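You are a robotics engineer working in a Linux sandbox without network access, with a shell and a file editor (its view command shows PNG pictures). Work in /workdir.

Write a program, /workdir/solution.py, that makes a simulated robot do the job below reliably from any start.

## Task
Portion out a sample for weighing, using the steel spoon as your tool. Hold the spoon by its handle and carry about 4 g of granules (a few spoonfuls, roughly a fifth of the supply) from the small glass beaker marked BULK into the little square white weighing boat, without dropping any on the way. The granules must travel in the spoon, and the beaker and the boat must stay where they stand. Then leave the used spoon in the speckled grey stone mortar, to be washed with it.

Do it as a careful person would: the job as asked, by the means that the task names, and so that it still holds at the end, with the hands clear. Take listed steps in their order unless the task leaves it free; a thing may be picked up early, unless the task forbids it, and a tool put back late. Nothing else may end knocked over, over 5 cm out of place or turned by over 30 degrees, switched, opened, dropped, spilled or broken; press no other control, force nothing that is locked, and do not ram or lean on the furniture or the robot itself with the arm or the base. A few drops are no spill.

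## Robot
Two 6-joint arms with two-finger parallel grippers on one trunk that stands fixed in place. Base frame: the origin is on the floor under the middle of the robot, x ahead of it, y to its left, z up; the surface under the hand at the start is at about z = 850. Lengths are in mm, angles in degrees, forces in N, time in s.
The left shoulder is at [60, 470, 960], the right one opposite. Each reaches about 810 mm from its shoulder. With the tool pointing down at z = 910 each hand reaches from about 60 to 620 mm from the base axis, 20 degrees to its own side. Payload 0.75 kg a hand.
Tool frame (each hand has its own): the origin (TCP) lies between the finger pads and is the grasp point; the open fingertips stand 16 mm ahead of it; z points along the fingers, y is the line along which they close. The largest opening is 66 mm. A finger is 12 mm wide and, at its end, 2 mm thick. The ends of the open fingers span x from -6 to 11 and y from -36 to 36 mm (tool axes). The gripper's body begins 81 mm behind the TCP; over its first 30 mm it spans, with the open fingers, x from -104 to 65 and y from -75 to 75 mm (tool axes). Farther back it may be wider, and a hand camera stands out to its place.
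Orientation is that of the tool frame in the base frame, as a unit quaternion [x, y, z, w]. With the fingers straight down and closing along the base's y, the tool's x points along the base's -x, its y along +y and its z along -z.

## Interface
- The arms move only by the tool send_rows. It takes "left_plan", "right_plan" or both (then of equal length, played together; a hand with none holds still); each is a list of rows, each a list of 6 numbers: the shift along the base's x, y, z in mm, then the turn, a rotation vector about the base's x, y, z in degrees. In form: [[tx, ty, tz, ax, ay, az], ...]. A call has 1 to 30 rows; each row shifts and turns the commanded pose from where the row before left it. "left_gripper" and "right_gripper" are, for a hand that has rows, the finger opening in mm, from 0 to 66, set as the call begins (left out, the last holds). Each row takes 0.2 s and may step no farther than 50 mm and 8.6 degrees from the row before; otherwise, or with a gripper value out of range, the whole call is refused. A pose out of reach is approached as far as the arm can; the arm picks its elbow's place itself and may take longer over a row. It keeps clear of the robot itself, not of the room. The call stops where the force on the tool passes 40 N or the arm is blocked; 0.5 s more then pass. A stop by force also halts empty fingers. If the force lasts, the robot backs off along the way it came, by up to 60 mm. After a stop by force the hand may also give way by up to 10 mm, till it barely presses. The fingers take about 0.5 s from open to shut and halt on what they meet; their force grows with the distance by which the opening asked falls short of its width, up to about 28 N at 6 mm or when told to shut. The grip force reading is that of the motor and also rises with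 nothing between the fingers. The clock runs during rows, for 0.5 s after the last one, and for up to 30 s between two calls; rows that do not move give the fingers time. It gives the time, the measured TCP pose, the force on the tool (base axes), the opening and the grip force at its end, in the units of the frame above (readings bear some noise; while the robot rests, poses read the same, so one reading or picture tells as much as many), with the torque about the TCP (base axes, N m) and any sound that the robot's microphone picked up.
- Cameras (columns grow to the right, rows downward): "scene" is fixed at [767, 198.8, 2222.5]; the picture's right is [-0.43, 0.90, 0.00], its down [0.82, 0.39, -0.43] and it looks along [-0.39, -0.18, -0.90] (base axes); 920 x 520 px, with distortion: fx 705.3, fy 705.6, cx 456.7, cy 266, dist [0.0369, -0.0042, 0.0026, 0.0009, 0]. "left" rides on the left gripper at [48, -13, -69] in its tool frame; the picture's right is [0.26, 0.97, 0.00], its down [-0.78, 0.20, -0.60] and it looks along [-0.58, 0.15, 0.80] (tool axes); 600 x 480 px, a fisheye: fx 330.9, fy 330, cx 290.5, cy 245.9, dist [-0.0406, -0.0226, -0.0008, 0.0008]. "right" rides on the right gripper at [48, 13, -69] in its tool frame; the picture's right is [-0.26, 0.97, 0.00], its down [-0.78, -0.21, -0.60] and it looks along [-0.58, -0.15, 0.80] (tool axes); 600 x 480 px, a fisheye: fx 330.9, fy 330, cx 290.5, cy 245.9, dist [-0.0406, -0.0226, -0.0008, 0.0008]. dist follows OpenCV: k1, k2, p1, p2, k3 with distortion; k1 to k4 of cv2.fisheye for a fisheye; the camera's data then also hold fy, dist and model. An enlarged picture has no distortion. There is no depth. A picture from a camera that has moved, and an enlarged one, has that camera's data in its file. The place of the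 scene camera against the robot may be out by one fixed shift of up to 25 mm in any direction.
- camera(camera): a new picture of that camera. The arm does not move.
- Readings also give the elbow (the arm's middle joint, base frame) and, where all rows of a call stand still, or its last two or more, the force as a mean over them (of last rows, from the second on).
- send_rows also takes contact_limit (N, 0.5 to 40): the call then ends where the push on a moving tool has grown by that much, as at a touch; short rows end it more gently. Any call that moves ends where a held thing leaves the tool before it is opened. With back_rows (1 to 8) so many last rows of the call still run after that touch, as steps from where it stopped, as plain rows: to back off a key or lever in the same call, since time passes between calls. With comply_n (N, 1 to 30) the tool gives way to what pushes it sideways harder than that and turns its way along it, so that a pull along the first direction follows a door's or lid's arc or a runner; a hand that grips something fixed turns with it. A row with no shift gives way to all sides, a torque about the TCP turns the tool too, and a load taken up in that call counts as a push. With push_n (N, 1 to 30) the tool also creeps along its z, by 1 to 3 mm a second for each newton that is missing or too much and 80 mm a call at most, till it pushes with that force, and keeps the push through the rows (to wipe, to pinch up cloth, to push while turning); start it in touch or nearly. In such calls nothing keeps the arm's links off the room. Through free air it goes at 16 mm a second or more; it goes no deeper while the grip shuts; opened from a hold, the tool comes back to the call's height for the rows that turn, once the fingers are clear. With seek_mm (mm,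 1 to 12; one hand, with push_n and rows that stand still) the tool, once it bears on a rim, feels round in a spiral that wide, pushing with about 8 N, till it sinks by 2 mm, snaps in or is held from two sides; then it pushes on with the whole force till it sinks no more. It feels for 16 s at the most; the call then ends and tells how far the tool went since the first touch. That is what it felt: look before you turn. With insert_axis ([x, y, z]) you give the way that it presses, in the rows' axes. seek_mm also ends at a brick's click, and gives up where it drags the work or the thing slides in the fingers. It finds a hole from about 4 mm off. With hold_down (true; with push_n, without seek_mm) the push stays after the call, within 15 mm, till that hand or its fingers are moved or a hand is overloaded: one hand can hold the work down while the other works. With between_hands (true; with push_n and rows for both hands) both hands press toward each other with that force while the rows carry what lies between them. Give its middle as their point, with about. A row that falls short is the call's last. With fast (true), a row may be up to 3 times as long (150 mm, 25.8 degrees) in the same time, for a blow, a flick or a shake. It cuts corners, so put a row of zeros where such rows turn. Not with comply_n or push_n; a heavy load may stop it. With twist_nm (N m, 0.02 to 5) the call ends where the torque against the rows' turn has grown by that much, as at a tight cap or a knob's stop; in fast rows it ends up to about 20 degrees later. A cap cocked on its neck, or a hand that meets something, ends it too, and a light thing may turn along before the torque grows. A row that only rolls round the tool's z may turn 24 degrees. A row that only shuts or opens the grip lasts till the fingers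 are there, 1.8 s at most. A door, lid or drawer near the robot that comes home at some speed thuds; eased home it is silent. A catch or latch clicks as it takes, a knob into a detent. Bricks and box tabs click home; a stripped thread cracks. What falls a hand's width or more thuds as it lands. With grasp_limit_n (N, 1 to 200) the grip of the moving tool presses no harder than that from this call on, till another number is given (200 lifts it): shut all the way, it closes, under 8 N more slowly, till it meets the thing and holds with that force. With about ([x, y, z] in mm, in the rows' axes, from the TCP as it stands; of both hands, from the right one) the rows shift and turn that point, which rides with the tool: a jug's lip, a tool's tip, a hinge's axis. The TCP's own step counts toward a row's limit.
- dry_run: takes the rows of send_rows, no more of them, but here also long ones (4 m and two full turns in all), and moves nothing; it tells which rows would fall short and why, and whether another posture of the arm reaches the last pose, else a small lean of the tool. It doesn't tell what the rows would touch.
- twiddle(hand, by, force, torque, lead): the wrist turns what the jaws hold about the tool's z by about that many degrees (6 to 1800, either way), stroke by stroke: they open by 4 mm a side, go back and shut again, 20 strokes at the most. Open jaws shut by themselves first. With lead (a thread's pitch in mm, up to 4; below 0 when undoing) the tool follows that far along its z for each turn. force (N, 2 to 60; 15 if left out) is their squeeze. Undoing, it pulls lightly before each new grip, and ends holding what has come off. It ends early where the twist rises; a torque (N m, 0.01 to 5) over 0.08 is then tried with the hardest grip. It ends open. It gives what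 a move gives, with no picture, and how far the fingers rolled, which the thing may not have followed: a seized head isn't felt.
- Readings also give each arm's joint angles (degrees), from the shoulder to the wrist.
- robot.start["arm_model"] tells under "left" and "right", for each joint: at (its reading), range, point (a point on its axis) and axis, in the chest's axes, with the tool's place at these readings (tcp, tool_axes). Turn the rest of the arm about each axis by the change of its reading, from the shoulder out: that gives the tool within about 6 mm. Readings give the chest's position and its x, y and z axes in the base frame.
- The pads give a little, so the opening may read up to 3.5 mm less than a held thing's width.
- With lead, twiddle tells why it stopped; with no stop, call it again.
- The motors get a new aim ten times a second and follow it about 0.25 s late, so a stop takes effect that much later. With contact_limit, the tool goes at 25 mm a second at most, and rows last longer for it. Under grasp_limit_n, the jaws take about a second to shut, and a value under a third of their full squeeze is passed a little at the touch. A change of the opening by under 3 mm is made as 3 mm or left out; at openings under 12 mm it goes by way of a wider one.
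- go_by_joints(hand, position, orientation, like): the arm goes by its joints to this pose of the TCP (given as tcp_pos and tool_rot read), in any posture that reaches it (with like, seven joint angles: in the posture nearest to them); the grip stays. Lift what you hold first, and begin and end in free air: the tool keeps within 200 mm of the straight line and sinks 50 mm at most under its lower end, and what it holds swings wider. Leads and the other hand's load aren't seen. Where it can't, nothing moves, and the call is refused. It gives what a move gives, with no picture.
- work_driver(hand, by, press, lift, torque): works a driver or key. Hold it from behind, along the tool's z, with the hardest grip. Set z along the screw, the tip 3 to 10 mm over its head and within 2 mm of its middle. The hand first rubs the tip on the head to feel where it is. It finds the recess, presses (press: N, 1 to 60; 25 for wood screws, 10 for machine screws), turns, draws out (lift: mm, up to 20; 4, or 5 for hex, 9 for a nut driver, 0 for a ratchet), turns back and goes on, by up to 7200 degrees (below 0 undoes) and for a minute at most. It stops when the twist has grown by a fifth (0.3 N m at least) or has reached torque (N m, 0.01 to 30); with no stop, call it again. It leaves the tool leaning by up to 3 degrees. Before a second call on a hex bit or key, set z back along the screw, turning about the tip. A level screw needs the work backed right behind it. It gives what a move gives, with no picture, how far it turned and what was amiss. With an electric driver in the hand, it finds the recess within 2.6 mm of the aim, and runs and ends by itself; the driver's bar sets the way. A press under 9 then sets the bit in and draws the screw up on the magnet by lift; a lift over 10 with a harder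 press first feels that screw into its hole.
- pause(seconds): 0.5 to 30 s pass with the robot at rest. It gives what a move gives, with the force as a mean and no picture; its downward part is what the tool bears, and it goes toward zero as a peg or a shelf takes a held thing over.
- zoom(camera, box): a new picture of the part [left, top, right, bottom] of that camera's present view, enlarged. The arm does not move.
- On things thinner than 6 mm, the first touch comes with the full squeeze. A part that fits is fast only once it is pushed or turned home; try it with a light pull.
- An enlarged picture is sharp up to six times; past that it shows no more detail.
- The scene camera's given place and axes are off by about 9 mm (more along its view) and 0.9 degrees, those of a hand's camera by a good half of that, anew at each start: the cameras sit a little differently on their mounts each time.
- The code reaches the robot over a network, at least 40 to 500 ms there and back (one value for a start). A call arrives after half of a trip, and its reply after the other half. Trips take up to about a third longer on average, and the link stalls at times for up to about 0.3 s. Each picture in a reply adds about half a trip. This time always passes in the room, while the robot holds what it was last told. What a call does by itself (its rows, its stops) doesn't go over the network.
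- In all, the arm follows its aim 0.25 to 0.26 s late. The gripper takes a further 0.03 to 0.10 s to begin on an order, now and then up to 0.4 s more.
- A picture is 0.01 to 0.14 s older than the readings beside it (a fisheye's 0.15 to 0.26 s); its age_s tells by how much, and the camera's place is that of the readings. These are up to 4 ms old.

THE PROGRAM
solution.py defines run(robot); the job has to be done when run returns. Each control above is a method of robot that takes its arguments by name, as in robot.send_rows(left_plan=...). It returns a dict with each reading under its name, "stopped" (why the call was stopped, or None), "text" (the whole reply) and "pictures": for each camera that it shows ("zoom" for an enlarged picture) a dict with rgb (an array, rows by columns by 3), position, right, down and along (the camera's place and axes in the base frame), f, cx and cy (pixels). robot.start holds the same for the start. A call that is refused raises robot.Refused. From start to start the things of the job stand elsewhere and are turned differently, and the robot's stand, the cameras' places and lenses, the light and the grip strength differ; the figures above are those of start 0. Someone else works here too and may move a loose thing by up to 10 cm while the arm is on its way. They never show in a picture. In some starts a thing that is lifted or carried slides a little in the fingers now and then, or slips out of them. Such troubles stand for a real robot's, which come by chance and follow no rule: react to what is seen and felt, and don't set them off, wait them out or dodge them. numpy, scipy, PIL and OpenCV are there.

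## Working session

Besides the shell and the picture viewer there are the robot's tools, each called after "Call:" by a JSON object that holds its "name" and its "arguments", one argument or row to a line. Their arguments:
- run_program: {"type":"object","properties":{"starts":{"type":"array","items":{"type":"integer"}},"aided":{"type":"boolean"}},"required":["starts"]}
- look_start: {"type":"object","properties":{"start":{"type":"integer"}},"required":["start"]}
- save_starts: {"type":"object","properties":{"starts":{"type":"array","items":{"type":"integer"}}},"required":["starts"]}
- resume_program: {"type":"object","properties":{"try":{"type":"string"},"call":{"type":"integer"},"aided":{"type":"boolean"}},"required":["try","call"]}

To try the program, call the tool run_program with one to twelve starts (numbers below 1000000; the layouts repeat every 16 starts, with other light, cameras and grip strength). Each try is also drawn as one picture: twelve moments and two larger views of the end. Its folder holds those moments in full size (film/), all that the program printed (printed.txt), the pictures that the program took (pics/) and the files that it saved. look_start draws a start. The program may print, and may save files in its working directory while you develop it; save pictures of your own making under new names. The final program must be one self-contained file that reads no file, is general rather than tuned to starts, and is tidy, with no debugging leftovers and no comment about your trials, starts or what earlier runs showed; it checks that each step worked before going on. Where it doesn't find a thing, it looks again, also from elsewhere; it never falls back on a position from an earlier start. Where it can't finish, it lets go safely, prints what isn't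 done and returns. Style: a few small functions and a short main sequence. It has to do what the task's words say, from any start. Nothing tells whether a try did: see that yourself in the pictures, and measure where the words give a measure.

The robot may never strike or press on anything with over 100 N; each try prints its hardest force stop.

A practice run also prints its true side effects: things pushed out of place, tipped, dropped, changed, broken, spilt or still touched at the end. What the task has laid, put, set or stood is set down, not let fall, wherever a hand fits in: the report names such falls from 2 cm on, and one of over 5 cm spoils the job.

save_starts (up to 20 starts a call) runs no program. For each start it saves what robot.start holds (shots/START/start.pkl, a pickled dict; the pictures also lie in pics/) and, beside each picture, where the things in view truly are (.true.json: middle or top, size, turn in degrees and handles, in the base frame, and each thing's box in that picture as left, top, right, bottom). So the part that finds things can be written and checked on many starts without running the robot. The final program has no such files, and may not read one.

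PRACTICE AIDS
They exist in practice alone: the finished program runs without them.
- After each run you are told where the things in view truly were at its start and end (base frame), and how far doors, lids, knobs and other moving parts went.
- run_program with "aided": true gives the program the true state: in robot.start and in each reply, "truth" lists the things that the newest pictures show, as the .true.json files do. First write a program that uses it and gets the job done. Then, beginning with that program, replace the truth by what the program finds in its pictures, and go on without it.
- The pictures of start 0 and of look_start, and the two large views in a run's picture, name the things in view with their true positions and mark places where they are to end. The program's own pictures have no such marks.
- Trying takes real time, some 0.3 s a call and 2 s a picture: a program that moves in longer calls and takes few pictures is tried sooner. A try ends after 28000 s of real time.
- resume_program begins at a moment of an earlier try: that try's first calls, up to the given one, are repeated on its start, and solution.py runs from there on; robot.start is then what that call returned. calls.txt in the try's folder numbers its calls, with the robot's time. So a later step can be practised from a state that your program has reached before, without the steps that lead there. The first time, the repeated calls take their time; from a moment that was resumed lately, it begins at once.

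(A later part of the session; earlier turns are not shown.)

```bash
cd /workdir && cat src/a_geom.py src/b_arm.py src/c_vision.py src/d_fit.py
```

```text
from itertools import product

import cv2
import numpy as np
from scipy.ndimage import gaussian_filter, gaussian_filter1d
from scipy.optimize import least_squares
from scipy.spatial import cKDTree
from scipy.spatial.transform import Rotation

TABLE = 850.0
UP = np.array([0.0, 0.0, 1.0])
BEAKER_HEIGHT, BEAKER_RIM = 72.5, 26.9
BOAT_HEIGHT, BOAT_HALF = 16.0, 30.4
MORTAR_HEIGHT, MORTAR_RADIUS = 90.0, 64.7

# The spoon in its own frame: origin at the tip, x from the handle to the tip, z up when it lies flat.
SPOON_X = np.array([-140, -138.7, -136.8, -133.8, -126, -116, -106, -96, -87, -77, -67, -57, -50, -47, -44.3,
                    -40.3, -35.4, -30.5, -24.6, -17.7, -12.8, -7.9, -3.9, -1, 0])
SPOON_HALF = np.array([0, 2.7, 4.1, 4.7, 4.6, 4.2, 3.8, 3.3, 2.9, 2.4, 2.1, 2.1, 2.5, 3.7, 7.2,
                       10.5, 12.8, 14, 14.4, 13.7, 12.3, 9.8, 6.9, 3, 0])
SPOON_EDGE = np.array([-7.1, -7.2, -7.3, -7.5, -8, -7.4, -5.5, -3.7, -2.1, -0.3, 1.5, 3, 2.9, 2.2, 1.3,
                       0.5, 0, 0, 0, 0, 0, 0, 0, 0, 0])
SPOON_DEPTH = 9.3


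class Trouble(Exception):
    """A step did not work."""


def turn(vector):
    return Rotation.from_rotvec(vector, degrees=True).as_matrix()


def turn_of(matrix):
    return Rotation.from_matrix(matrix).as_rotvec(degrees=True)


def rx(a):
    c, s = np.cos(np.radians(a)), np.sin(np.radians(a))
    return np.array([[1, 0, 0], [0, c, -s], [0, s, c]])


def ry(a):
    c, s = np.cos(np.radians(a)), np.sin(np.radians(a))
    return np.array([[c, 0, s], [0, 1, 0], [-s, 0, c]])


def rz(a):
    c, s = np.cos(np.radians(a)), np.sin(np.radians(a))
    return np.array([[c, -s, 0], [s, c, 0], [0, 0, 1]])


def pose(position, axes=np.eye(3)):
    matrix = np.eye(4)
    matrix[:3, :3], matrix[:3, 3] = axes, position
    return matrix


def apply(frame, points):
    return np.asarray(points, float) @ frame[:3, :3].T + frame[:3, 3]


def nudge(step):
    return pose(step[:3], turn(step[3:]))


def azimuth(vector):
    return np.degrees(np.arctan2(vector[1], vector[0]))


inv, norm = np.linalg.inv, np.linalg.norm


SHOULDER = np.array([60.0, -470.0, 960.0])
UPPER_ARM, FOREARM, HAND = np.array([59.55, 0, 300]), 300.0, 199.7
JOINT_LOW, JOINT_HIGH = np.array([-60, -60, 28, -165, 12, -168]), np.array([120, 66, 160, 165, 121, 168])
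EASY_ELBOW = 42    # with the elbow straighter than this, the joints' friction may read as a force that stops the arm
SAG = np.array([0, 0.16, 0.12, 0.5, 0.3, 0])               # degrees a joint gives for each N m of gravity
FRICTION = np.array([0.15, 0.5, 0.42, 0.2, 0.25, 0.15])    # degrees a joint trails its command
DRAG = np.array([0, 0.08, 0, 0, 0, 0])                     # and so many more for each N m


def forward(q):
    upper = rz(q[0]) @ ry(q[1])
    fore = upper @ ry(q[2])
    axes = fore @ rz(q[3]) @ ry(q[4]) @ rz(q[5])
    return pose(SHOULDER + upper @ UPPER_ARM + fore[:, 2] * FOREARM + axes[:, 2] * HAND, axes)


def inverse(tool, least_elbow=0):
    """The right arm's joint angles for a tool pose; stretched toward it where it is out of reach."""
    wrist = tool[:3, 3] - tool[:3, 2] * HAND - SHOULDER
    upper, crook = norm(UPPER_ARM), np.degrees(np.arctan2(UPPER_ARM[0], UPPER_ARM[2]))
    bend = np.arccos(np.clip((wrist @ wrist - upper**2 - FOREARM**2) / (2 * upper * FOREARM), -1, 1))
    bend = max(bend, np.radians(least_elbow - crook))
    lean = np.arctan2(norm(wrist[:2]), wrist[2]) - np.arctan2(FOREARM * np.sin(bend), upper + FOREARM * np.cos(bend))
    m = (rz(azimuth(wrist)) @ ry(np.degrees(lean + bend))).T @ tool[:3, :3]
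    return np.array([azimuth(wrist), np.degrees(lean) - crook, np.degrees(bend) + crook, azimuth(m[:, 2]),
                     np.degrees(np.arccos(np.clip(m[2, 2], -1, 1))), azimuth([-m[2, 0], m[2, 1]])])


def gravity_torque(q):
    upper = rz(q[0]) @ ry(q[1])
    fore = upper @ ry(q[2])
    roll = fore @ rz(q[3])
    hand = 72 * (roll @ ry(q[4]))[:, 2]
    lower = hand + 1.35 * FOREARM * fore[:, 2]
    levers = [hand, lower + 2.2 * upper @ UPPER_ARM, lower, hand, hand, hand]
    axes = [UP, upper[:, 1], upper[:, 1], fore[:, 2], roll[:, 1], UP]
    return 9.81e-3 * np.einsum('ij,ij->i', np.cross(UP, levers), axes)


def pointing(heading, pitch):
    """Tool axes with the fingers pitch degrees below level and the camera's side toward heading."""
    return rz(heading) @ ry(pitch + 90) @ rz(180)


def between(start, end, mm, degrees):
    """Even steps from one pose to another, the first left out."""
    shift, twist = end[:3, 3] - start[:3, 3], turn_of(end[:3, :3] @ start[:3, :3].T)
    count = int(max(norm(shift) / mm, norm(twist) / degrees)) + 1
    return [pose(start[:3, 3] + shift * k, turn(twist * k) @ start[:3, :3]) for k in np.arange(1, count + 1) / count]


def by_joints(start, end, degrees=5):
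    return list(np.linspace(start, end, int(np.abs(end - start).max() / degrees) + 2)[1:])


class Arm:
    """The right arm, with its joints' zero errors, sag and friction made up for."""

    def __init__(self, robot):
        self.robot, self.zero, self.heading = robot, np.zeros(6), np.zeros(6)
        self.trim, self.friction, self.hold, self.stopped = np.zeros(6), FRICTION.copy(), None, None
        self.read(robot.start)
        self.command, self.goal = self.reading, self.q
        self.camera = View(robot.start['pictures']['right'])
        self.given_mount = self.mount = inv(self.reading) @ self.camera.given

    def read(self, reply):
        self.reading = pose(reply['right_tcp_pos'], Rotation.from_quat(reply['right_tool_rot']).as_matrix())
        self.opening, self.angles = reply['right_opening'], list(reply['right_joint angles'])
        self.force = np.array(reply['right_ft_force'])  # DEV

    @property
    def q(self):
        return inverse(self.reading) + self.zero

    @property
    def tool(self):
        return forward(self.q)

    def reset(self, hand, tool, **posture):
        """Sends a hand to a known commanded pose."""
        position, orientation = tool[:3, 3].tolist(), Rotation.from_matrix(tool[:3, :3]).as_quat().tolist()
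        try:
            self.read(self.robot.go_by_joints(hand=hand, position=position, orientation=orientation, **posture))
        except self.robot.Refused as refusal:
            raise Trouble(str(refusal))
        if hand == 'right':
            self.command, self.goal = tool, self.q

    def stay(self):
        """Makes the present pose the goal, after a move that ended elsewhere."""
        self.heading = np.zeros(6)
        self.command, self.goal = self.aim_for(self.q), self.q
        self.reset('right', self.command, like=self.angles)

    def aim_for(self, q):
        load = gravity_torque(q)
        return forward(q - self.zero - SAG * load + self.trim + (self.friction + DRAG * np.abs(load)) * self.heading)

    def send(self, path, rest, grip):
        """Sends the rows for a list of joint angles, and notes why they were stopped if they were."""
        rows, here = [], self.q
        for q in path:
            moving = np.abs(q - here) > 0.06
            self.heading, here = np.where(moving, np.sign(q - here), self.heading), np.where(moving, q, here)
            for step in between(self.command, self.aim_for(q), 49, 8.5):
                rows.append([*(step - self.command)[:3, 3], *turn_of(step[:3, :3] @ self.command[:3, :3].T)])
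                self.command = step
        rows = np.array(rows + [[0] * 6] * rest, float).tolist()
        fingers, self.goal = {} if grip is None else {'right_gripper': grip}, path[-1]
        for first in range(0, len(rows), 30):
            reply = self.robot.send_rows(right_plan=rows[first:first + 30], **fingers)
            self.read(reply)
            self.stopped = reply['stopped']
            if self.stopped:
                say('STOP', self.q, self.stopped)  # DEV
                self.stay()
                say('stay', self.q)  # DEV
                return

    def play(self, path, rest=0, grip=None, touching=False):
        """Moves through a list of joint angles. Returns how far the tool rests from the last of them."""
        self.send(path, rest, grip)
        for degrees in (2, 1):
            if self.stopped and not touching and self.q[2] < EASY_ELBOW:
                left = [self.q] + path[norm(np.array(path) - self.q, axis=1).argmin():]
                self.send([q for ends in zip(left, left[1:]) for q in by_joints(*ends, degrees)], rest, grip)
        if self.stopped and not touching:
            raise Trouble(self.stopped)
        miss = self.tool[:3, 3] - forward(path[-1])[:3, 3]
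        if LOG is not None: LOG.append(dict(q=self.q, goal=self.goal, c=inverse(self.command) + self.zero, h=self.heading, touching=touching, miss=miss, f=self.force))  # DEV
        if norm(miss) > 20 and not self.stopped:
            self.stay()
            raise Trouble('the arm fell short of its goal')
        if not touching:
            error = np.clip(self.q - self.goal, -1, 1)
            self.trim -= 0.3 * error
            self.friction = np.clip(self.friction - 0.2 * error * self.heading, 0, 2 * FRICTION)
        return miss

    def line(self, tools, mm=20, degrees=6, **options):
        """Moves the tool in straight lines through the poses."""
        steps = [forward(self.goal)]
        for tool in tools:
            steps += between(steps[-1], tool, mm, degrees)
        return self.play([inverse(step) for step in steps[1:]], **options)

    def settle(self, tool, within=1.0):
        """Moves straight to a pose and corrects till the tool rests there."""
        for _ in range(4):
            if norm(self.line([tool], rest=2)) < within:
                break

    def grip(self, opening, rows=3):
        """Sets the fingers with the arm at rest and bearing on nothing."""
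        for _ in range(3):
            self.heading = np.zeros(6)
            self.play([self.q], rest=rows, grip=opening, touching=True)
            if not self.stopped:
                break

    def look(self, at=None, half=None):
        """A picture from the hand's camera: the whole of it, or enlarged on what lies within half of a point."""
        if at is None:
            view = View(self.robot.camera(camera='right')['pictures']['right'])
        else:
            self.camera.frame = self.tool @ self.mount
            view = enlarged(self.robot, 'right', self.camera, at, half)
        view.angles, view.opening = inverse(view.given @ inv(self.given_mount)), self.opening
        view.tool = forward(view.angles + self.zero)
        view.frame = view.tool @ self.mount
        return view


class View:
    """A picture together with the pose of its camera."""

    def __init__(self, picture):
        self.lens, self.rgb, self.tool = picture, picture['rgb'], None
        self.grey = self.rgb.astype(np.float32).mean(2)
        self.given = pose(picture['position'], np.column_stack([picture[k] for k in ('right', 'down', 'along')]))
        self.frame = self.given.copy()

    def project(self, points):
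        x, y, z = np.moveaxis((np.asarray(points, float) - self.frame[:3, 3]) @ self.frame[:3, :3], -1, 0)
        model, k = self.lens.get('model'), self.lens.get('dist')
        if model == 'fisheye':
            r = np.hypot(x, y) + 1e-9
            t = np.arctan2(r, z)
            scale = t * (1 + k[0] * t**2 + k[1] * t**4 + k[2] * t**6 + k[3] * t**8) / r
            a, b = x * scale, y * scale
        else:
            a, b = x / np.maximum(z, 1), y / np.maximum(z, 1)
            if k is not None and len(k) == 5:
                r = a * a + b * b
                scale = 1 + k[0] * r + k[1] * r**2 + k[4] * r**3
                a, b = (a * scale + 2 * k[2] * a * b + k[3] * (r + 2 * a * a),
                        b * scale + 2 * k[3] * a * b + k[2] * (r + 2 * b * b))
        f = self.lens['f']
        return np.stack([f * a + self.lens['cx'], self.lens.get('fy', f) * b + self.lens['cy']], -1)

    def sees(self, points):
        """Which points lie in the picture and not behind a finger."""
        pixels = self.project(points)
        seen = ((pixels >= 4) & (pixels < np.array(self.grey.shape[::-1]) - 4)).all(-1)
        if self.tool is not None:
            eye, ends = (apply(inv(self.tool), p) for p in (self.frame[:3, 3], points))
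            for x in (-6, 9):
                part = (x - eye[0]) / (ends[:, 0] - eye[0] + 1e-9)
                crossing = eye + part[:, None] * (ends - eye)
                seen &= ~((part > 0) & (part < 0.9) & (crossing[:, 2] < 18 - max(x, 0))
                          & (np.abs(crossing[:, 1]) > self.opening / 2 + 2))
        return seen

    def sample(self, pixels, image=None):
        u, v = np.moveaxis(pixels.astype(np.float32), -1, 0)
        return cv2.remap(self.grey if image is None else image, u, v, cv2.INTER_LINEAR,
                         borderMode=cv2.BORDER_REPLICATE)

    def from_above(self, centre, half, step, image=None):
        """The picture laid on the level plane through centre, and the point under each of its pixels."""
        half = np.broadcast_to(half, 2)
        x, y = np.meshgrid(np.arange(-half[0], half[0], step), np.arange(-half[1], half[1], step))
        points = np.stack([x, y, 0 * x], -1) + centre
        image = self.grey if image is None else image
        blur = 0.4 * step * self.lens['f'] / norm(centre - self.frame[:3, 3])
        if blur > 0.6:
            image = cv2.GaussianBlur(image, (0, 0), blur)
        return self.sample(self.project(points), image), points


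def stencil(half, step):
    ticks = np.arange(-round(half / step), round(half / step) + 1) * step
    return np.meshgrid(ticks, ticks)


def disc(size):
    return cv2.getStructuringElement(cv2.MORPH_ELLIPSE, (size, size))


def best_match(image, points, templates, method=cv2.TM_CCOEFF_NORMED):
    """The score, the place and the key of the template that fits best."""
    found = []
    for key, template in templates.items():
        _, score, _, (u, v) = cv2.minMaxLoc(cv2.matchTemplate(image, template.astype(np.float32), method))
        found.append((score, points[v + len(template) // 2, u + len(template) // 2], key))
    return max(found, key=lambda match: match[0])


def slope_of(image):
    return np.hypot(cv2.Sobel(image, cv2.CV_32F, 1, 0), cv2.Sobel(image, cv2.CV_32F, 0, 1)) / 4


def contrast(image, size):
    """How much each pixel stands out from the ground round it; the borders of wide things don't count."""
    ground = cv2.medianBlur(np.clip(image, 0, 255).astype(np.uint8), size).astype(np.float32)
    borders = cv2.dilate(slope_of(ground), disc(5))
    return np.clip((np.abs(image - ground) + slope_of(image) - 1.5 * borders) / (ground + 15), 0, 0.6)


def spot_beaker(view, centre, half):
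    image, points = view.from_above(np.r_[centre[:2], TABLE + BEAKER_HEIGHT], np.add(half, 36), 0.8)
    image = cv2.GaussianBlur(image, (0, 0), 0.8)
    ridges = cv2.morphologyEx(image, cv2.MORPH_TOPHAT, disc(9))
    radius, rings = np.hypot(*stencil(35, 0.8)), {}
    for size in (0.9, 0.95, 1, 1.05, 1.1):
        off = np.abs(radius - BEAKER_RIM * size)
        ring, flanks = np.exp(-0.5 * (off / 1.2)**2), np.exp(-0.5 * (off - 4)**2)
        rings[size] = ring / ring.sum() - flanks / flanks.sum()
    score, place, size = best_match(np.minimum(ridges / (image + 10), 0.35), points, rings, cv2.TM_CCORR)
    return score / 0.04, pose(place), size


def spot_boat(view, centre, half):
    image, points = view.from_above(np.r_[centre[:2], TABLE + BOAT_HEIGHT], np.add(half, 46), 1.5)
    x, y = stencil(45, 1.5)
    squares = {}
    for yaw in range(0, 90, 6):
        (c, s), _ = rz(yaw)[:2, :2].T
        squares[yaw] = np.clip(BOAT_HALF - np.maximum(np.abs(x * c + y * s), np.abs(y * c - x * s)), -1, 1)
    score, place, yaw = best_match(image, points, squares)
    return score / 0.7, pose(place, rz(yaw)), 1


def spot_mortar(view, centre, half):
    image, points = view.from_above(np.r_[centre[:2], TABLE + MORTAR_HEIGHT], np.add(half, 80), 2)
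    speckle = cv2.GaussianBlur(contrast(image, 15), (0, 0), 1.2)
    shape = np.clip(MORTAR_RADIUS - np.hypot(*stencil(78, 2)), -2, 2)
    score, place, _ = best_match(speckle, points, {0: shape - shape.mean()}, cv2.TM_CCORR)
    return score / np.abs(shape).sum() / 0.05, pose(place), 1


def spot_spoon(view, centre, half):
    image, points = view.from_above(np.r_[centre[:2], TABLE + 7], np.add(half, 82), 1.5)
    x, y = stencil(80, 1.5)
    shapes = {}
    for yaw in range(0, 360, 4):
        (c, s), _ = rz(yaw)[:2, :2].T
        along, across = x * c + y * s - 70, np.abs(y * c - x * s)
        off = np.hypot(np.maximum(np.abs(along + 70) - 70, 0),
                       np.maximum(across - np.interp(along, SPOON_X, SPOON_HALF), 0))
        shape = np.zeros_like(x)
        for part in (along < -92, (along >= -92) & (along < -46), along >= -46):
            body, ground = part & (off < 0.7), part & (off > 3) & (off < 10)
            shape += body / body.sum() - 1.5 * ground / ground.sum()
        shapes[yaw] = shape / 3
    seen = view.sees(points.reshape(-1, 3)).reshape(image.shape)
    score, place, yaw = best_match(contrast(image, 25) * seen, points, shapes, cv2.TM_CCORR)
    return score / 0.15, pose(place + rz(yaw) @ [70, 0, SPOON_DEPTH - 7], rz(yaw)), 1


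def enlarged(robot, camera, view, at, half):
    """An enlarged picture of what lies within half of a point."""
    size = np.array(view.grey.shape[::-1])
    reach = min(view.lens['f'] * half / norm(at - view.frame[:3, 3]), size.min() / 2)
    centre = np.clip(view.project(at), reach, size - reach)
    box = np.r_[centre - reach, centre + reach].round().astype(int).tolist()
    return View(robot.zoom(camera=camera, box=box)['pictures']['zoom'])


def loop_outline(x, y, z, spacing):
    """Points along a closed line that runs anticlockwise, and its direction at each."""
    corners = np.column_stack(np.broadcast_arrays(x, y, z))
    corners = np.vstack([corners, corners[:1]])
    length = np.r_[0, np.cumsum(norm(np.diff(corners, axis=0), axis=1))]
    marks = np.arange(0, length[-1], spacing)
    here, back, ahead = (np.column_stack([np.interp((marks + d) % length[-1], length, c) for c in corners.T])
                         for d in (0, -1, 1))
    return here, (ahead - back) / 2


ROUND = np.radians(np.arange(0, 360, 2))
CORNERS = np.radians([a + b for a in (0, 90, 180, 270) for b in np.linspace(1, 89, 8)])
OUTLINES = {
    'beaker': loop_outline(BEAKER_RIM * np.cos(ROUND), BEAKER_RIM * np.sin(ROUND), 0, 2),
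    'boat': loop_outline(*(7 * f(CORNERS) + (BOAT_HALF - 7) * np.sign(f(CORNERS)) for f in (np.cos, np.sin)), 0, 3),
    'mortar': loop_outline(MORTAR_RADIUS * np.cos(ROUND), MORTAR_RADIUS * np.sin(ROUND), 1, 3),
    'spoon': loop_outline(np.r_[SPOON_X, SPOON_X[-2:0:-1]], np.r_[-SPOON_HALF, SPOON_HALF[-2:0:-1]],
                          np.r_[SPOON_EDGE, SPOON_EDGE[-2:0:-1]], 1.5)}


def edge_strength(name, lines):
    """How well each place along lines that run outward across the thing's outline suits that outline."""
    if name == 'beaker':
        lines = gaussian_filter1d(lines, 5, axis=1)
        flanks = np.roll(lines, 24, 1), np.roll(lines, -24, 1)
        return (lines - 0.5 * np.maximum(*flanks) - 0.25 * np.add(*flanks)) / 25
    if name == 'boat':
        return -gaussian_filter1d(lines, 4, axis=1, order=1) / 4
    slope = np.abs(gaussian_filter1d(lines, 2, axis=1, order=1))
    slope /= slope + 0.8
    beyond = np.mean([np.roll(slope, -k, 1) for k in range(8, 28, 2)], 0)
    return (slope - 1.5 * beyond) * 3


def find_edges(view, name, frame, reach):
    """For each point of the outline: the edge pixel near it, the way across (mm a pixel) and a weight."""
    points, directions = OUTLINES[name]
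    placed = apply(frame, points)
    pixels, seen = view.project(placed), view.sees(placed)
    if name == 'mortar':
        seen &= ((placed - frame[:3, 3]) * (view.frame[:3, 3] - placed))[:, :2].sum(1) < 0
    along = view.project(apply(frame, points + 0.2 * directions)) - pixels
    across = np.c_[-along[:, 1], along[:, 0]] / (norm(along, axis=1)[:, None] + 1e-9)
    if (view.frame[:3, 3] - frame[:3, 3]) @ frame[:3, 2] < 0:
        across = -across
    scale = view.lens['f'] / norm(placed - view.frame[:3, 3], axis=1)[:, None]
    offsets = np.arange(-reach - 3, reach + 3.05, 0.1)
    lines = view.sample(pixels[:, None] + (across * scale)[:, None] * offsets[:, None])
    strength, offsets = edge_strength(name, lines)[:, 30:-30], offsets[30:-30]
    best = np.argmax(strength * np.exp(-0.5 * (offsets / reach)**2), 1)
    weight = np.clip(strength[np.arange(len(best)), best], 0, 1)
    return pixels + across * scale * offsets[best, None], across / scale, weight, seen


def fit_outline(view, name, guess, spread, reaches, pivot=(0, 0, 0)):
    """The pose near guess (spread: mm and degrees about pivot, in its own axes) at which the outline meets the
    picture's edges, and the share of the outline in view that does."""
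    points, step, spread = OUTLINES[name][0], np.zeros(6), np.array(spread, float)

    def moved(step):
        return guess @ pose(pivot) @ nudge(step) @ inv(pose(pivot))

    def gaps(step):
        return ((view.project(apply(moved(step), points)) - edges) * across).sum(1)

    for reach in reaches:
        edges, across, weight, seen = find_edges(view, name, moved(step), reach)
        step = least_squares(lambda s: np.r_[np.arcsinh(gaps(s) * 5 / reach) * weight * seen / 2, s / spread],
                             step, loss='soft_l1', x_scale=spread, max_nfev=12).x
    good = (np.abs(gaps(step)) < 0.2 + 0.3 * reaches[-1]) & (weight > 0.4) & seen
    return moved(step), good.sum() / max(seen.sum(), len(seen) / 2)


def share_of(fit):
    return fit[1]


SPOTTERS = {'beaker': spot_beaker, 'boat': spot_boat, 'mortar': spot_mortar, 'spoon': spot_spoon}


def sight(view, name, near, half):
    """Where a thing lies from the camera, by its outline alone; None where it isn't seen."""
    score, frame, size = SPOTTERS[name](view, near, half)
    frame[:3, 3] = view.frame[:3, 3] + (frame[:3, 3] - view.frame[:3, 3]) / size
    frame, share = fit_outline(view, name, frame, [10, 10, 20, 4, 4, 10], (6, 4, 2, 1))
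    return (inv(view.frame) @ frame)[:3, 3] if score > 1 and share > 0.75 else None


def adjust(given_mount, sightings, places):
    """The joints' zero errors, the camera's mount and the things' places that fit all sightings together."""
    names = list(places)
    spread = np.r_[0.4, 0.6, 4, 4, 4, 4, 4, 4, 0.4, 0.4, 0.4, 3, [60] * 2 * len(names), [0.004] * len(names)]

    def unpack(x):
        shifts = x[12:12 + 2 * len(names)].reshape(-1, 2)
        return (np.r_[0, x[:5]], given_mount @ nudge(x[5:11]),
                {name: places[name] + np.r_[shift, x[11]] for name, shift in zip(names, shifts)})

    def errors(x):
        zero, mount, found = unpack(x)
        out = []
        for angles, name, seen in sightings:
            size = 1 + x[names.index(name) - len(names)]
            off = apply(inv(forward(angles + zero) @ mount), found[name]) - seen * size
            out.append(off - 0.75 * seen * (off @ seen) / (seen @ seen))
        return np.array(out)

    x = np.zeros(len(spread))
    for loss in ('linear', 'cauchy'):
        x = least_squares(lambda x: np.r_[errors(x).ravel() / 0.8, x / spread / 2.5], x, loss=loss, x_scale=spread).x
    return (*unpack(x), norm(errors(x), axis=1))
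```

```bash
cd /workdir && cat src/e_bench.py src/f_spoon.py
```

```text
WORK_CENTRE, WORK_HALF = np.array([400.0, -80.0, TABLE]), (200, 470)
PARKED, LEFT_PARKED = pose([250, -560, 1130], pointing(155, 90)), pose([300, 560, 1130], pointing(200, 90))
BETWEEN_FINGERS, BESIDE_SPOON = [(-0.33, -0.1, 0.94)], [(-0.2, 0.22, 0.95), (-0.2, -0.42, 0.88)]
HAND_POINTS = np.array([[x, y * w, z] for z in (-81, -111, -150) for y in (-1, -0.5, 0, 0.5, 1)
                        for x, w in ((-104, 45), (-75, 50), (-45, 60), (-15, 75), (15, 75), (40, 55), (65, 35))]
                       + [[x, 13 + y, -62] for x in (35, 65) for y in (-18, 18)], float)
FINGER_POINTS = np.array([[x, y * np.interp(-z, (-14, 0, 20, 60), (5, 8, 15, 40)), z] for z in range(14, -65, -6)
                          for x in np.interp(-z, (-14, -6, 60), (0.3, 1, 2.6)) * np.array([-6, 9])
                          for y in (-1, -0.5, 0, 0.5, 1)])
SPOON_POINTS = np.vstack([OUTLINES['spoon'][0][::4], [[-5, 0, -4.8], [-12, 0, -7.6], [-23, 0, -9.3], [-34, 0, -7.2]],
                          [[x, y, -5.5] for x in (-14, -23, -32) for y in (-8, 8)]])


class Bench:
    """Where the things of the job stand, and how high the bench is built up everywhere else."""

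    def __init__(self, robot):
        self.robot, self.at, self.z, self.shift = robot, {}, TABLE, np.zeros(3)
        self.clutter = self.empty_mortar = None

    def overhead(self, at=None, half=None):
        """A picture from the scene camera: the whole of it, or enlarged on what lies within half of a point."""
        if at is None:
            view = View(self.robot.camera(camera='scene')['pictures']['scene'])
        else:
            view = enlarged(self.robot, 'scene', View(self.robot.start['pictures']['scene']), at - self.shift, half)
        view.frame[:3, 3] += self.shift
        return view

    def note_clutter(self, view):
        """Takes everything bright or coloured that isn't part of the job for a tall thing."""
        view.frame = pose(self.shift) @ view.given
        image, points = view.from_above(np.array([460.0, -100.0, TABLE]), (300, 640), 4, view.rgb)
        grey = image.mean(2)
        marked = (grey > 2.5 * np.median(grey[60:-60, 30:-30])) | (np.ptp(image, axis=2) > 40)
        for name, radius in (('boat', 60), ('beaker', 55), ('mortar', 105)):
            marked &= norm(points[..., :2] - self.at[name][:2, 3], axis=2) > radius
        marked = cv2.morphologyEx(marked.astype(np.uint8), cv2.MORPH_OPEN, np.ones((5, 5), np.uint8))
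        _, blobs = cv2.connectedComponents(marked)
        marked[np.isin(blobs, blobs[:, :12])] = 0
        self.clutter = cKDTree(points[::3, ::3][marked[::3, ::3] > 0][:, :2])

    def height(self, points, margin=12, but=()):
        """The height of what stands within margin of each point."""
        x = points[:, 0]
        height = np.where((x < 185) | (x > 640), 50.0, 0)
        if self.clutter is not None:
            height[np.isfinite(self.clutter.query(points[:, :2], distance_upper_bound=margin + 12)[0])] = 92
        for name, radius, top in (('boat', 41, BOAT_HEIGHT), ('beaker', 29, BEAKER_HEIGHT),
                                  ('mortar', MORTAR_RADIUS, MORTAR_HEIGHT)):
            if name not in but and name in self.at:
                near = norm(points[:, :2] - self.at[name][:2, 3], axis=1) < radius + margin
                height = np.maximum(height, near * top)
        return self.z + height

    def room(self, tools, points, **options):
        """The least gap between points of the tool and what stands below them."""
        placed = np.vstack([apply(tool, points) for tool in tools])
        return (placed[:, 2] - self.height(placed, **options)).min()


def slack(tools):
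    """How many degrees the joints stay inside their ranges along a run of poses."""
    q = np.array([inverse(tool) for tool in tools])
    if len(q) > 1 and np.abs(np.diff(q, axis=0)).max() > 90:
        return -90
    return min((q - JOINT_LOW).min(), (JOINT_HIGH - q).min())


def carried(arm):
    """Points of the hand and of what it holds."""
    return np.vstack([HAND_POINTS, FINGER_POINTS] + ([] if arm.hold is None else [apply(arm.hold, SPOON_POINTS)]))


def raised(tool, by):
    return pose(UP * by) @ tool


def rising(tool, by, mm=25):
    """Joint angles that raise the tool, and draw it in where the arm would stretch too far."""
    return [inverse(step, EASY_ELBOW) for step in between(tool, raised(tool, max(by, 0)), mm, 5)]


def travel(arm, bench, tool, **options):
    """Goes to a pose by the lowest arch that keeps the hand and its load off everything."""
    points, start = carried(arm), forward(arm.goal)

    def lifted(end, level):
        return rising(end, bench.z + level - apply(end, points)[:, 2].min())

    for level in (0, 50, 85, 110, 140, 180, 220):
        up, down = lifted(start, level), lifted(tool, level)[::-1] + [inverse(tool)]
        over = by_joints(up[-1], down[0])
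        ends = min(bench.room([start], points), bench.room([tool], points))
        if bench.room([forward(q) for q in over], points, margin=20) >= min(15, ends + 10 * (level > 0)):
            break
    return arm.play(up + over + down[1:], **options)


def viewpoints(bench, arm, target, distance, rays=BETWEEN_FINGERS, pitches=(50, 75, 100, 125)):
    """Free tool poses from which the hand's camera has a point along one of some rays in the tool's axes."""
    found, points = [], carried(arm)
    for ray, pitch, heading in product(rays, pitches, range(0, 360, 15)):
        axes = pointing(heading, pitch)
        tool = pose(target - axes @ (arm.mount[:3, 3] + distance * np.array(ray) / norm(ray)), axes)
        if slack([tool]) > 0 and bench.room([tool], points, margin=30) > 25:
            found.append(tool)
    if not found:
        raise Trouble('found no place to look from')
    easy = [tool for tool in found if inverse(tool)[2] > EASY_ELBOW]
    return easy if len(easy) >= len(found) / 3 else found


def nearest(arm, tools):
    return sorted(tools, key=lambda tool: norm(inverse(tool) - arm.goal))


def without_swing(arm, tools):
    """The poses that the wrist reaches without rolling far round, which would tip the spoon; all if there are none."""
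    return [tool for tool in tools if abs(inverse(tool)[5] - arm.goal[5]) < 120] or tools


def approach(arm, bench, point, distance):
    """Goes to the nearest place with a view of a point from above; False where there is none."""
    rays, grip = (BETWEEN_FINGERS, 66) if arm.hold is None else (BESIDE_SPOON, None)
    try:
        tools = viewpoints(bench, arm, point, distance, rays, (40, 55, 70, 90))
    except Trouble:
        return False
    travel(arm, bench, nearest(arm, tools)[0], rest=2, grip=grip)
    return True


def spot_anywhere(arm, bench, name):
    """Yields likely places of a thing: from overhead, then from the hand's camera at several places."""
    travel(arm, bench, PARKED)
    score, frame, _ = SPOTTERS[name](bench.overhead(), WORK_CENTRE, WORK_HALF)
    if score > 1:
        yield frame
    for y in (-350, -130, 90):
        place = np.array([400.0, y, bench.z])
        if approach(arm, bench, place, 330):
            score, frame, _ = SPOTTERS[name](arm.look(), place, 220)
            if score > 1:
                yield frame


def measure_place(arm, bench, name, guess=None):
    """Measures where a thing stands. Returns the picture of it; None where it isn't at its place."""
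    guess = bench.at[name] if guess is None else guess
    half, rise, reaches = (85, 1, (14, 9, 5, 3)) if name == 'mortar' else (42, 0.2, (8, 5, 3, 1.5, 1))
    view, shifts = arm.look(guess[:3, 3], half), (0, -8, 8) if name == 'mortar' else (0,)
    frame, share = max((fit_outline(view, name, pose([x, y, 0]) @ guess, [6, 6, rise, 0.1, 0.1, 5], reaches)
                        for x, y in product(shifts, shifts)), key=share_of)
    say(name, (frame - bench.at[name])[:3, 3], round(share, 2), thing(name) and thing(name)['centre'])  # DEV
    keep(name, view, frame)  # DEV
    if share < 0.55:
        return None
    bench.at[name] = pose(frame[:3, 3], rz(azimuth(frame[:3, 0])))
    return view


def locate(arm, bench, name, tool):
    """Measures a thing's place from a pose. One that has been moved is searched for, and the step starts anew."""
    travel(arm, bench, tool, rest=2)
    view = measure_place(arm, bench, name)
    if view is not None:
        return view
    for guess in spot_anywhere(arm, bench, name):
        if approach(arm, bench, guess[:3, 3], 230):
            guess = SPOTTERS[name](arm.look(), guess[:3, 3], 30)[1]
            guess[2, 3] += bench.z - TABLE
            if measure_place(arm, bench, name, guess) is not None:
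                raise Trouble(f'the {name} was not at its place')
    raise Trouble(f'the {name} was not found')


def survey(arm, bench):
    """Finds the beaker, the boat and the mortar, and calibrates the arm and its camera on the first two."""
    arm.reset('left', LEFT_PARKED)
    arm.reset('right', PARKED)
    overhead = bench.overhead()
    for name in ('beaker', 'boat', 'mortar'):
        score, frame, _ = SPOTTERS[name](overhead, WORK_CENTRE, WORK_HALF)
        frame = frame if score > 1 else next(spot_anywhere(arm, bench, name), None)
        if frame is None:
            raise Trouble(f'the {name} was not found')
        bench.at[name] = frame
    rough = {name: bench.at[name][:3, 3].copy() for name in ('beaker', 'boat')}
    sightings, places, distance = [], rough, max(230, 1.3 * norm(rough['beaker'] - rough['boat']))
    for part in np.linspace(0, 1, 9):
        tools = viewpoints(bench, arm, np.mean(list(places.values()), 0), distance)
        travel(arm, bench, sorted(tools, key=lambda tool: inverse(tool)[5])[round(part * (len(tools) - 1))], rest=2)
        view = arm.look()
        for name in places:
            seen = sight(view, name, places[name], 60 if sightings else 90)
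            sightings += [] if seen is None else [(view.angles, name, seen)]
        if sightings:
            zero, arm.mount, places, errors = adjust(arm.given_mount, sightings, rough)
            arm.zero, arm.goal = zero, arm.goal + zero - arm.zero
    say('calibration', len(sightings), arm.zero, (arm.mount - arm.given_mount)[:3, 3], *places.values(), errors.max().round(1))  # DEV
    if len(sightings) < 11 or np.percentile(errors, 85) > 1.5:
        raise Trouble('could not calibrate the hand on the beaker and the boat')
    bench.z = places['boat'][2] - BOAT_HEIGHT
    bench.shift = np.mean([places[name] - rough[name] for name in places], 0)
    bench.at['mortar'][:3, 3] += bench.shift
    for name in places:
        bench.at[name][:3, 3] = places[name]
    bench.note_clutter(overhead)
    bench.empty_mortar = bench.overhead(bench.at['mortar'][:3, 3], 80)


MIDDLE, PINCH = np.array([-70.0, 0, 0]), np.array([-92.0, 0, -3.3])
WORK_PITCH = 54
# Grasps by preference: the hand's pitch, its heading against the spoon's, and a shift along the handle.
GRASPS = [(pitch, heading, shift) for shift in (0, 16, -26)
          for pitch, heading in ((WORK_PITCH, 0), (70, 0), (90, 0), (90, 180), (70, 180), (54, 180))]

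# Ways in which the spoon may have moved in the fingers: along its handle, and dipping.
SLIDES = [(0, 0), (-7, 0), (7, 0), (0, 7), (0, -7), (0, 16), (14, 0), (-14, 0)]


def grasp_of(spoon, pitch, heading=0, shift=0):
    """The tool pose that takes the lying spoon by the edges of its handle."""
    axes = pointing(heading, pitch)
    return spoon @ pose(PINCH + [shift, 0, 0] - 12 * axes[:, 2], axes)


def can_grasp(bench, tool, spare=2):
    way = [raised(tool, by) for by in (0, 30, 60, 90)]
    return (slack(way) > spare - 2 and bench.room(way, HAND_POINTS, margin=6 + 2 * spare) > 3 + spare
            and bench.room(way, FINGER_POINTS * [1, 1.3, 1], margin=6 + 2 * spare) > -8 + spare)


def lying_spoon(arm, bench, expected, half):
    """The pose of the spoon on the bench, as the hand's camera shows it; None where it isn't seen.
    Half of its roll is left out: the fingers then reach low enough, and turn it that far as they close."""
    spotted = spot_spoon(arm.look(), apply(expected, MIDDLE), half)[1]
    view = arm.look(apply(spotted, MIDDLE), 85)
    guesses = [pose([*guess[:2, 3], bench.z + SPOON_DEPTH], rz(azimuth(guess[:3, 0])))
               for guess in (expected, spotted, spotted @ pose(2 * MIDDLE, rz(180)))]
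    fits = [fit_outline(view, 'spoon', guess, [6, 6, 0.15, 12, 0.1, 5], (8, 5, 3, 1.5), MIDDLE - UP * 9)
            for guess in guesses]
    spoon, share = max(fits, key=share_of)
    say('lying', apply(spoon, MIDDLE), angles(spoon), round(share, 2), true_spoon())  # DEV
    keep('lying', view, spoon)  # DEV
    if share < 0.52 or spoon[2, 2] < 0.92:
        return None
    return spoon @ pose(PINCH, rx(-np.degrees(np.arcsin(spoon[2, 1])) / 2)) @ pose(-PINCH)


def find_spoon(arm, bench):
    for guess in spot_anywhere(arm, bench, 'spoon'):
        spoon = lying_spoon(arm, bench, guess, 50) if approach(arm, bench, apply(guess, MIDDLE), 210) else None
        if spoon is not None:
            return spoon
    raise Trouble('the spoon was not found on the bench')


def measure_hold(arm):
    """Measures how the spoon sits in the fingers and tells whether that worked; arm.hold is None once it is gone."""
    view = arm.look(apply(arm.tool @ arm.hold, [-40, 0, 0]), 45)
    held, spread = view.tool @ arm.hold, [5, 1, 0.6, 10, 4, 2]
    slid = [held @ pose(PINCH + [slide, 0, 0], ry(dip)) @ pose(-PINCH) for slide, dip in SLIDES]
    moved = max((fit_outline(view, 'spoon', guess, spread, (5, 3, 1.5, 0.8), PINCH) for guess in slid), key=share_of)
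    kept = fit_outline(view, 'spoon', held, spread, (1.5, 0.8), PINCH)
    spoon, share = moved if share_of(moved) > share_of(kept) + 0.12 else kept
    say('held', int(spoon is moved[0]), round(share, 2), 'open', arm.opening, 'pinch', apply(inv(view.tool) @ spoon, PINCH), angles(pose([0, 0, 0], pointing(0, WORK_PITCH)) @ inv(view.tool) @ spoon), 'mid', apply(spoon, MIDDLE - 2.3 * UP), angles(spoon), true_spoon())  # DEV
    keep('held', view, spoon)  # DEV
    if share > 0.55:
        arm.hold = inv(view.tool) @ spoon
    elif arm.opening < 1:
        arm.hold = None
    return share > 0.55


def check_hold(arm):
    measure_hold(arm)
    if arm.hold is None:
        raise Trouble('the spoon has left the fingers')


def lower(arm, tool):
    """Lowers the hand to a pose, and a little further, till it rests on the bench."""
    arm.settle(raised(tool, 8))
    for height in (3, 1, 0, -1, -2, -3, -4):
        if arm.line([raised(tool, height)], mm=3, touching=True)[2] > 1.1 and height < 1 or arm.stopped:
            break
    say('touch', height, (arm.tool - tool)[:3, 3], arm.stopped, arm.force)  # DEV


def take(arm, bench, spoon, grasp):
    """Takes the lying spoon and lifts it; arm.hold stays None where it doesn't come along."""
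    travel(arm, bench, raised(grasp_of(spoon, *grasp), 60), rest=2, grip=66)
    spoon = lying_spoon(arm, bench, spoon, 12)
    if spoon is None or not can_grasp(bench, grasp_of(spoon, *grasp), spare=0):
        return
    tool = grasp_of(spoon, *grasp)
    arm.line([raised(tool, 25)], grip=24)
    lower(arm, tool)
    arm.grip(0, rows=4)
    say('shut', grasp, arm.opening, (arm.tool - tool)[:3, 3], true_spoon())  # DEV
    if arm.opening > 3:
        arm.hold = inv(arm.tool) @ spoon
    else:
        arm.grip(24)
    arm.line([raised(tool, 15)], mm=5, touching=True)
    arm.line([raised(tool, 60)], rest=2)


def lay_down(arm, bench):
    """Lays the spoon on a free part of the bench, so that the working grasp fits there."""
    spoons = [pose([x, y, bench.z + SPOON_DEPTH], rz(yaw)) @ pose(-MIDDLE)
              for x in range(290, 480, 35) for y in range(-480, -140, 35) for yaw in range(0, 360, 20)]
    for tool in nearest(arm, [spoon @ inv(arm.hold) for spoon in spoons]):
        spoon = tool @ arm.hold
        working = grasp_of(spoon, WORK_PITCH)
        if (slack([working]) > 15 and slack([tool]) > 5 and can_grasp(bench, tool)
                and bench.room([spoon], SPOON_POINTS, margin=40) > -1
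                and bench.room([working], HAND_POINTS, margin=30) > 5):
            travel(arm, bench, raised(tool, 30))
            lower(arm, tool)
            arm.grip(24)
            arm.hold = None
            arm.line([raised(tool, 15)], mm=5, touching=True)
            arm.line([raised(tool, 60)], rest=2, grip=66)
            return spoon
    raise Trouble('found no free place for the spoon')


def sits_well(arm):
    """Whether the spoon is held by its handle's edges, at about the working place and angle."""
    if arm.hold is None or not measure_hold(arm):
        return False
    off = inv(grasp_of(np.eye(4), WORK_PITCH) @ arm.hold)
    slide, twist = (apply(off, PINCH) - PINCH)[0], np.abs(turn_of(off[:3, :3]))
    return arm.opening > 4.5 and -14 < slide < 5 and (twist < [8, 12, 6]).all()


def pick_up(arm, bench):
    """Ends with the spoon in the working grasp; moves it first where that grasp doesn't fit."""
    spoon, misses = None, 0
    for _ in range(10):
        if arm.hold is not None:
            spoon = lay_down(arm, bench)
        if spoon is None:
            spoon = find_spoon(arm, bench)
        grasps = [grasp for grasp in GRASPS if can_grasp(bench, grasp_of(spoon, *grasp))]
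        if not grasps:
            raise Trouble('the spoon lies where the hand has no room')
        grasp = grasps[misses // 2 % len(grasps)]
        take(arm, bench, spoon, grasp)
        spoon, misses = None, misses + 1 if arm.hold is None else 0
        if grasp == GRASPS[0] and sits_well(arm):
            return
    raise Trouble('the spoon could not be picked up')
```

```bash
cd /workdir && cat src/h_heap.py src/i_mortar.py src/j_main.py; cat build.py
```

```text
BOAT_FLOOR, HEAP_PER_GRAM = -14.0, 1240.0   # mm from the rim; cubic mm of heaped granules


def boat_views(arm, bench):
    """Three pictures of the boat from places well apart, with their cameras in the boat's own frame."""
    views, eyes = [], []

    def apart(tool):
        return min([75] + [norm((tool @ arm.mount)[:3, 3] - eye) for eye in eyes])

    tools = without_swing(arm, viewpoints(bench, arm, bench.at['boat'][:3, 3], 205, BESIDE_SPOON, (WORK_PITCH, 66)))
    for _ in range(3):
        view = locate(arm, bench, 'boat', max(nearest(arm, tools), key=apart))
        eyes.append(view.frame[:3, 3])
        view.frame = inv(bench.at['boat']) @ view.frame
        views.append(view)
        KEEP.pop(); keep('count', view)  # DEV
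    return views


def grain_detail(view):
    """The shading inside the boat's rim that is about as fine as the granules."""
    size, grey = view.lens['f'] / norm(view.frame[:3, 3]), np.log(view.grey + 10)
    inside = cv2.fillPoly(np.zeros_like(grey), [view.project(0.86 * OUTLINES['boat'][0]).astype(np.int32)], 1)
    return (gaussian_filter(grey, 0.25 * size) - gaussian_filter(grey, 1.1 * size)) * inside


def heap_in(views, step=1 / 3):
    """The heap's volume and middle. Its top lies where the views agree, as far as there is shade between granules."""
    x, y = stencil(24, step)
    details, levels = [grain_detail(view) for view in views], np.arange(BOAT_FLOOR + 1, -3, 0.25)

    def seen_at(z):
        points = np.stack(np.broadcast_arrays(x, y, z), -1)
        return np.array([view.sample(view.project(points), detail) for view, detail in zip(views, details)])

    def agreement(layers):
        layers = layers / np.sqrt(gaussian_filter(layers**2, (0, 3, 3)) + 1e-4)
        return gaussian_filter(layers.sum(0)**2 - (layers**2).sum(0), 4.5) / 6

    scores = np.array([agreement(seen_at(z)) for z in levels])
    top = levels[scores.argmax(0)]
    shade = -seen_at(top).mean(0)
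    gaps = (shade > max(0.012, 0.2 * np.percentile(shade, 98))) & (gaussian_filter(scores.max(0), 8) > 0.25)
    covered = cv2.morphologyEx(np.pad(gaps, 10).astype(np.uint8), cv2.MORPH_CLOSE, disc(13))
    volumes = cv2.erode(covered, disc(3))[10:-10, 10:-10] * (top - BOAT_FLOOR) * step**2
    return volumes.sum(), np.array([(volumes * x).sum(), (volumes * y).sum(), 0]) / (volumes.sum() + 200)


def weigh(arm, bench):
    """The grams in the boat, and how far their middle lies from the boat's."""
    volume, middle = heap_in(boat_views(arm, bench))
    return volume / HEAP_PER_GRAM, bench.at['boat'][:3, :3] @ middle


# The mortar's surface: distances from its axis, and heights above the bench.
MORTAR_SURFACE = (0, 30, 34, 41, 47.5, 49, 51, 65, 66), (21, 21, 23, 32, 41, 53, 91, 91, 0)
OPEN_FINGER_POINTS = FINGER_POINTS + np.sign(FINGER_POINTS) * [0, 7, 0]


def over_mortar(bench, points, margin):
    """The least height of points above the mortar, with its wall taken thicker by margin."""
    points = points - bench.at['mortar'][:3, 3] + MORTAR_HEIGHT * UP
    radius = norm(points[:, :2], axis=1)
    radius += np.clip(58 - radius, -margin, margin)
    return (points[:, 2] - np.interp(radius, *MORTAR_SURFACE)).min()


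def mortar_way(arm, bench):
    """Tool poses above the mortar, with the spoon as low in it as can be, and drawn back from there."""
    ways, hand = [], np.vstack([HAND_POINTS, OPEN_FINGER_POINTS])
    inward = rz(azimuth(SHOULDER - bench.at['mortar'][:3, 3]))[:, 0]
    for heading, pitch, roll, ahead in product(range(0, 360, 10), (48, 56, 64, 72), range(-165, 166, 15), (0, 12, 24)):
        spoon = foot(bench, 'mortar') @ pose(np.zeros(3), rz(heading)) @ pose([ahead, 0, 0], ry(pitch) @ rx(roll))
        spoon = raised(spoon, 1 - over_mortar(bench, apply(spoon, SPOON_POINTS), 2))
        tool = spoon @ inv(arm.hold)
        back = tool @ pose([0, 0, -35])
        tools = [pose(inward * 20 + UP * 80) @ tool, raised(tool, 35), tool, back, raised(back, 40)]
        joints = slack(tools)
        if joints > 0 and over_mortar(bench, apply(tool, hand), 4) > 3 and bench.room(tools, hand, but=['mortar']) > 10:
            swing = abs(inverse(tool)[5] - arm.goal[5])
            ways.append((apply(spoon, MIDDLE)[2] + abs(roll) / 12 + swing / 20 - 1.5 * min(joints, 14), tools))
            ways[-1] += ((heading, pitch, roll, ahead), np.array([apply(spoon, MIDDLE)[2] - bench.z, spoon[2, 3] - bench.z, joints]))  # DEV
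    if not ways:
        raise Trouble('found no way into the mortar')
    say('mortar way', len(ways), *min(ways, key=lambda way: way[0])[2:])  # DEV
    return min(ways, key=lambda way: way[0])[1]


def above_mortar(arm, bench):
    centre = bench.at['mortar'][:3, 3]
    tools = without_swing(arm, viewpoints(bench, arm, centre, 230, BESIDE_SPOON[:1], (35, 45, 55, 65, 75)))
    return min(tools, key=lambda t: norm((t @ arm.mount)[:2, 3] - centre[:2]) + norm(inverse(t) - arm.goal) / 3)


def tip_over_mortar(arm, bench, tool):
    """Goes to a pose above the mortar; where the arm allows, it tips the spoon only once the bowl is over it."""
    start, end = forward(arm.goal) @ arm.hold, tool @ arm.hold
    over = pose(0.6 * (apply(end, BOWL) - apply(start, BOWL))) @ start
    steps = tools_for(arm, carry_way(start, over) + carry_way(over, end))
    way = [forward(inverse(step, EASY_ELBOW + 8)) @ arm.hold for step in steps] + [end]
    say('tip over', merit(arm, bench, way))  # DEV
    if merit(arm, bench, way) > 1:
        arm.line(tools_for(arm, way), mm=15, degrees=5)
    else:
        travel(arm, bench, tool)


def leave_in_mortar(arm, bench):
    """Stands the spoon in the mortar, lets go and draws back."""
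    locate(arm, bench, 'mortar', above_mortar(arm, bench))
    above, near, inside, back, clear = mortar_way(arm, bench)
    tip_over_mortar(arm, bench, above)
    arm.line([near, raised(inside, 12)], mm=10)
    arm.settle(raised(inside, 6))
    arm.line([inside], mm=3, touching=True)
    say('inside', (arm.tool - inside)[:3, 3], true_spoon())  # DEV
    arm.grip(20, rows=5)
    say('open', true_spoon())  # DEV
    arm.hold = None
    arm.line([back], mm=5, touching=True)
    arm.line([clear], rest=2)
    say('left', true_spoon(), thing('mortar') and thing('mortar')['centre'])  # DEV


def in_mortar(arm, bench):
    """Whether something has come to lie in the mortar, as the scene camera shows it with the arms parked."""
    travel(arm, bench, PARKED, rest=2)
    centre = bench.at['mortar'][:3, 3] - 20 * UP
    before, points = bench.empty_mortar.from_above(centre, 55, 1)
    after, _ = bench.overhead(centre, 80).from_above(centre, 55, 1)
    change = np.log((after + 10) / (before + 10))
    changed = np.abs(gaussian_filter(change - gaussian_filter(change, 7), 0.7)) > 0.08
    say('changed', changed[norm(points - centre, axis=2) < 55].sum())  # DEV
    keep('m1', bench.overhead(centre, 90), centre)  # DEV
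    return changed[norm(points - centre, axis=2) < 55].sum() > 250


ENOUGH = 3.65     # grams
HEAP_RISE = 1.2   # mm that the spoon pours higher for each gram in the boat


def portion(arm, bench):
    """Carries spoonfuls to the boat till it holds enough."""
    reach, pushed, aim, grams = 22, 1.2, np.zeros(3), 0
    for spoonfuls in range(12):
        before, (grams, middle) = grams, weigh(arm, bench)
        print(f'the boat holds about {grams:.1f} g')
        say('grams', round(grams, 2), middle, 'reach', round(reach, 1))  # DEV
        if grams >= ENOUGH:
            return
        if not sits_well(arm):
            pick_up(arm, bench)
        scooping, pouring = plan_round(arm, bench)
        wanted_push = 3 if spoonfuls and grams - before < 0.3 else 1.2
        reach = np.clip(reach + np.clip(0.5 * (wanted_push - pushed), -1.5, 1), 20.5, 24.5)
        expected = grams + min(0.9 * (grams - before), 1.2)
        pushed = scoop(arm, bench, scooping, reach, lowest=np.interp(expected, (4.2, 4.6), (8, 11)))
        say('pushed', round(pushed, 1), 'expected', round(expected, 2), 'reach', round(reach, 1))  # DEV
        aim = np.r_[np.clip(aim / 2 - middle, -6, 6)[:2], grams * HEAP_RISE]
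        if not deliver(arm, bench, pouring, aim):
            put_back(arm, bench, scooping)
    raise Trouble('the boat does not hold enough')


def stow(arm, bench):
    """Leaves the spoon in the mortar."""
    if not sits_well(arm):
        pick_up(arm, bench)
    leave_in_mortar(arm, bench)
    if not in_mortar(arm, bench):
        raise Trouble('the spoon is not in the mortar')


def back_off(arm, bench):
    """Lifts the hand clear of everything and sees whether it still holds the spoon."""
    rise = bench.z + MORTAR_HEIGHT + 15 - apply(arm.tool, carried(arm))[:, 2].min()
    arm.play(rising(arm.tool, rise, mm=8), rest=2, touching=True)
    if arm.hold is not None:
        measure_hold(arm)


def attempt(step, arm, bench, tries):
    for _ in range(tries):
        try:
            step(arm, bench)
            return True
        except Trouble as trouble:
            print(f'{step.__name__}: {trouble}')
        try:
            back_off(arm, bench)
        except Trouble as trouble:
            print(f'back_off: {trouble}')
    return False


def withdraw(arm, bench):
    if arm.hold is not None:
        lay_down(arm, bench)
    travel(arm, bench, PARKED, grip=66)


def run(robot):
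    robot = Spy(robot)  # DEV
    arm, bench = Arm(robot), Bench(robot)
    found = attempt(survey, arm, bench, 3)
    portioned = found and attempt(portion, arm, bench, 5)
    stowed = found and attempt(stow, arm, bench, 4)
    if not stowed:
        attempt(withdraw, arm, bench, 2)
    if not portioned:
        print('Not done: the boat does not hold about 4 g of granules.')
    if not stowed:
        print('Not done: the spoon is not in the mortar.')
    finish(robot, arm, bench)  # DEV
import glob,sys
src=''.join(open(f).read() for f in sorted(glob.glob('/workdir/src/*.py')))
mode=sys.argv[1]
if mode=='final':
    src=''.join(l for l in src.splitlines(True) if not l.rstrip().endswith('# DEV'))
else:
    src=open('/workdir/devhead.py').read()+src+open('/workdir/devdump.py').read()+open('/workdir/devend.py').read()+f'DUMP={mode=="dump"}\n'
    if len(sys.argv)>2:src+=open(sys.argv[2]).read()
open('/workdir/solution.py','w').write(src)
compile(src,'solution.py','exec')
```

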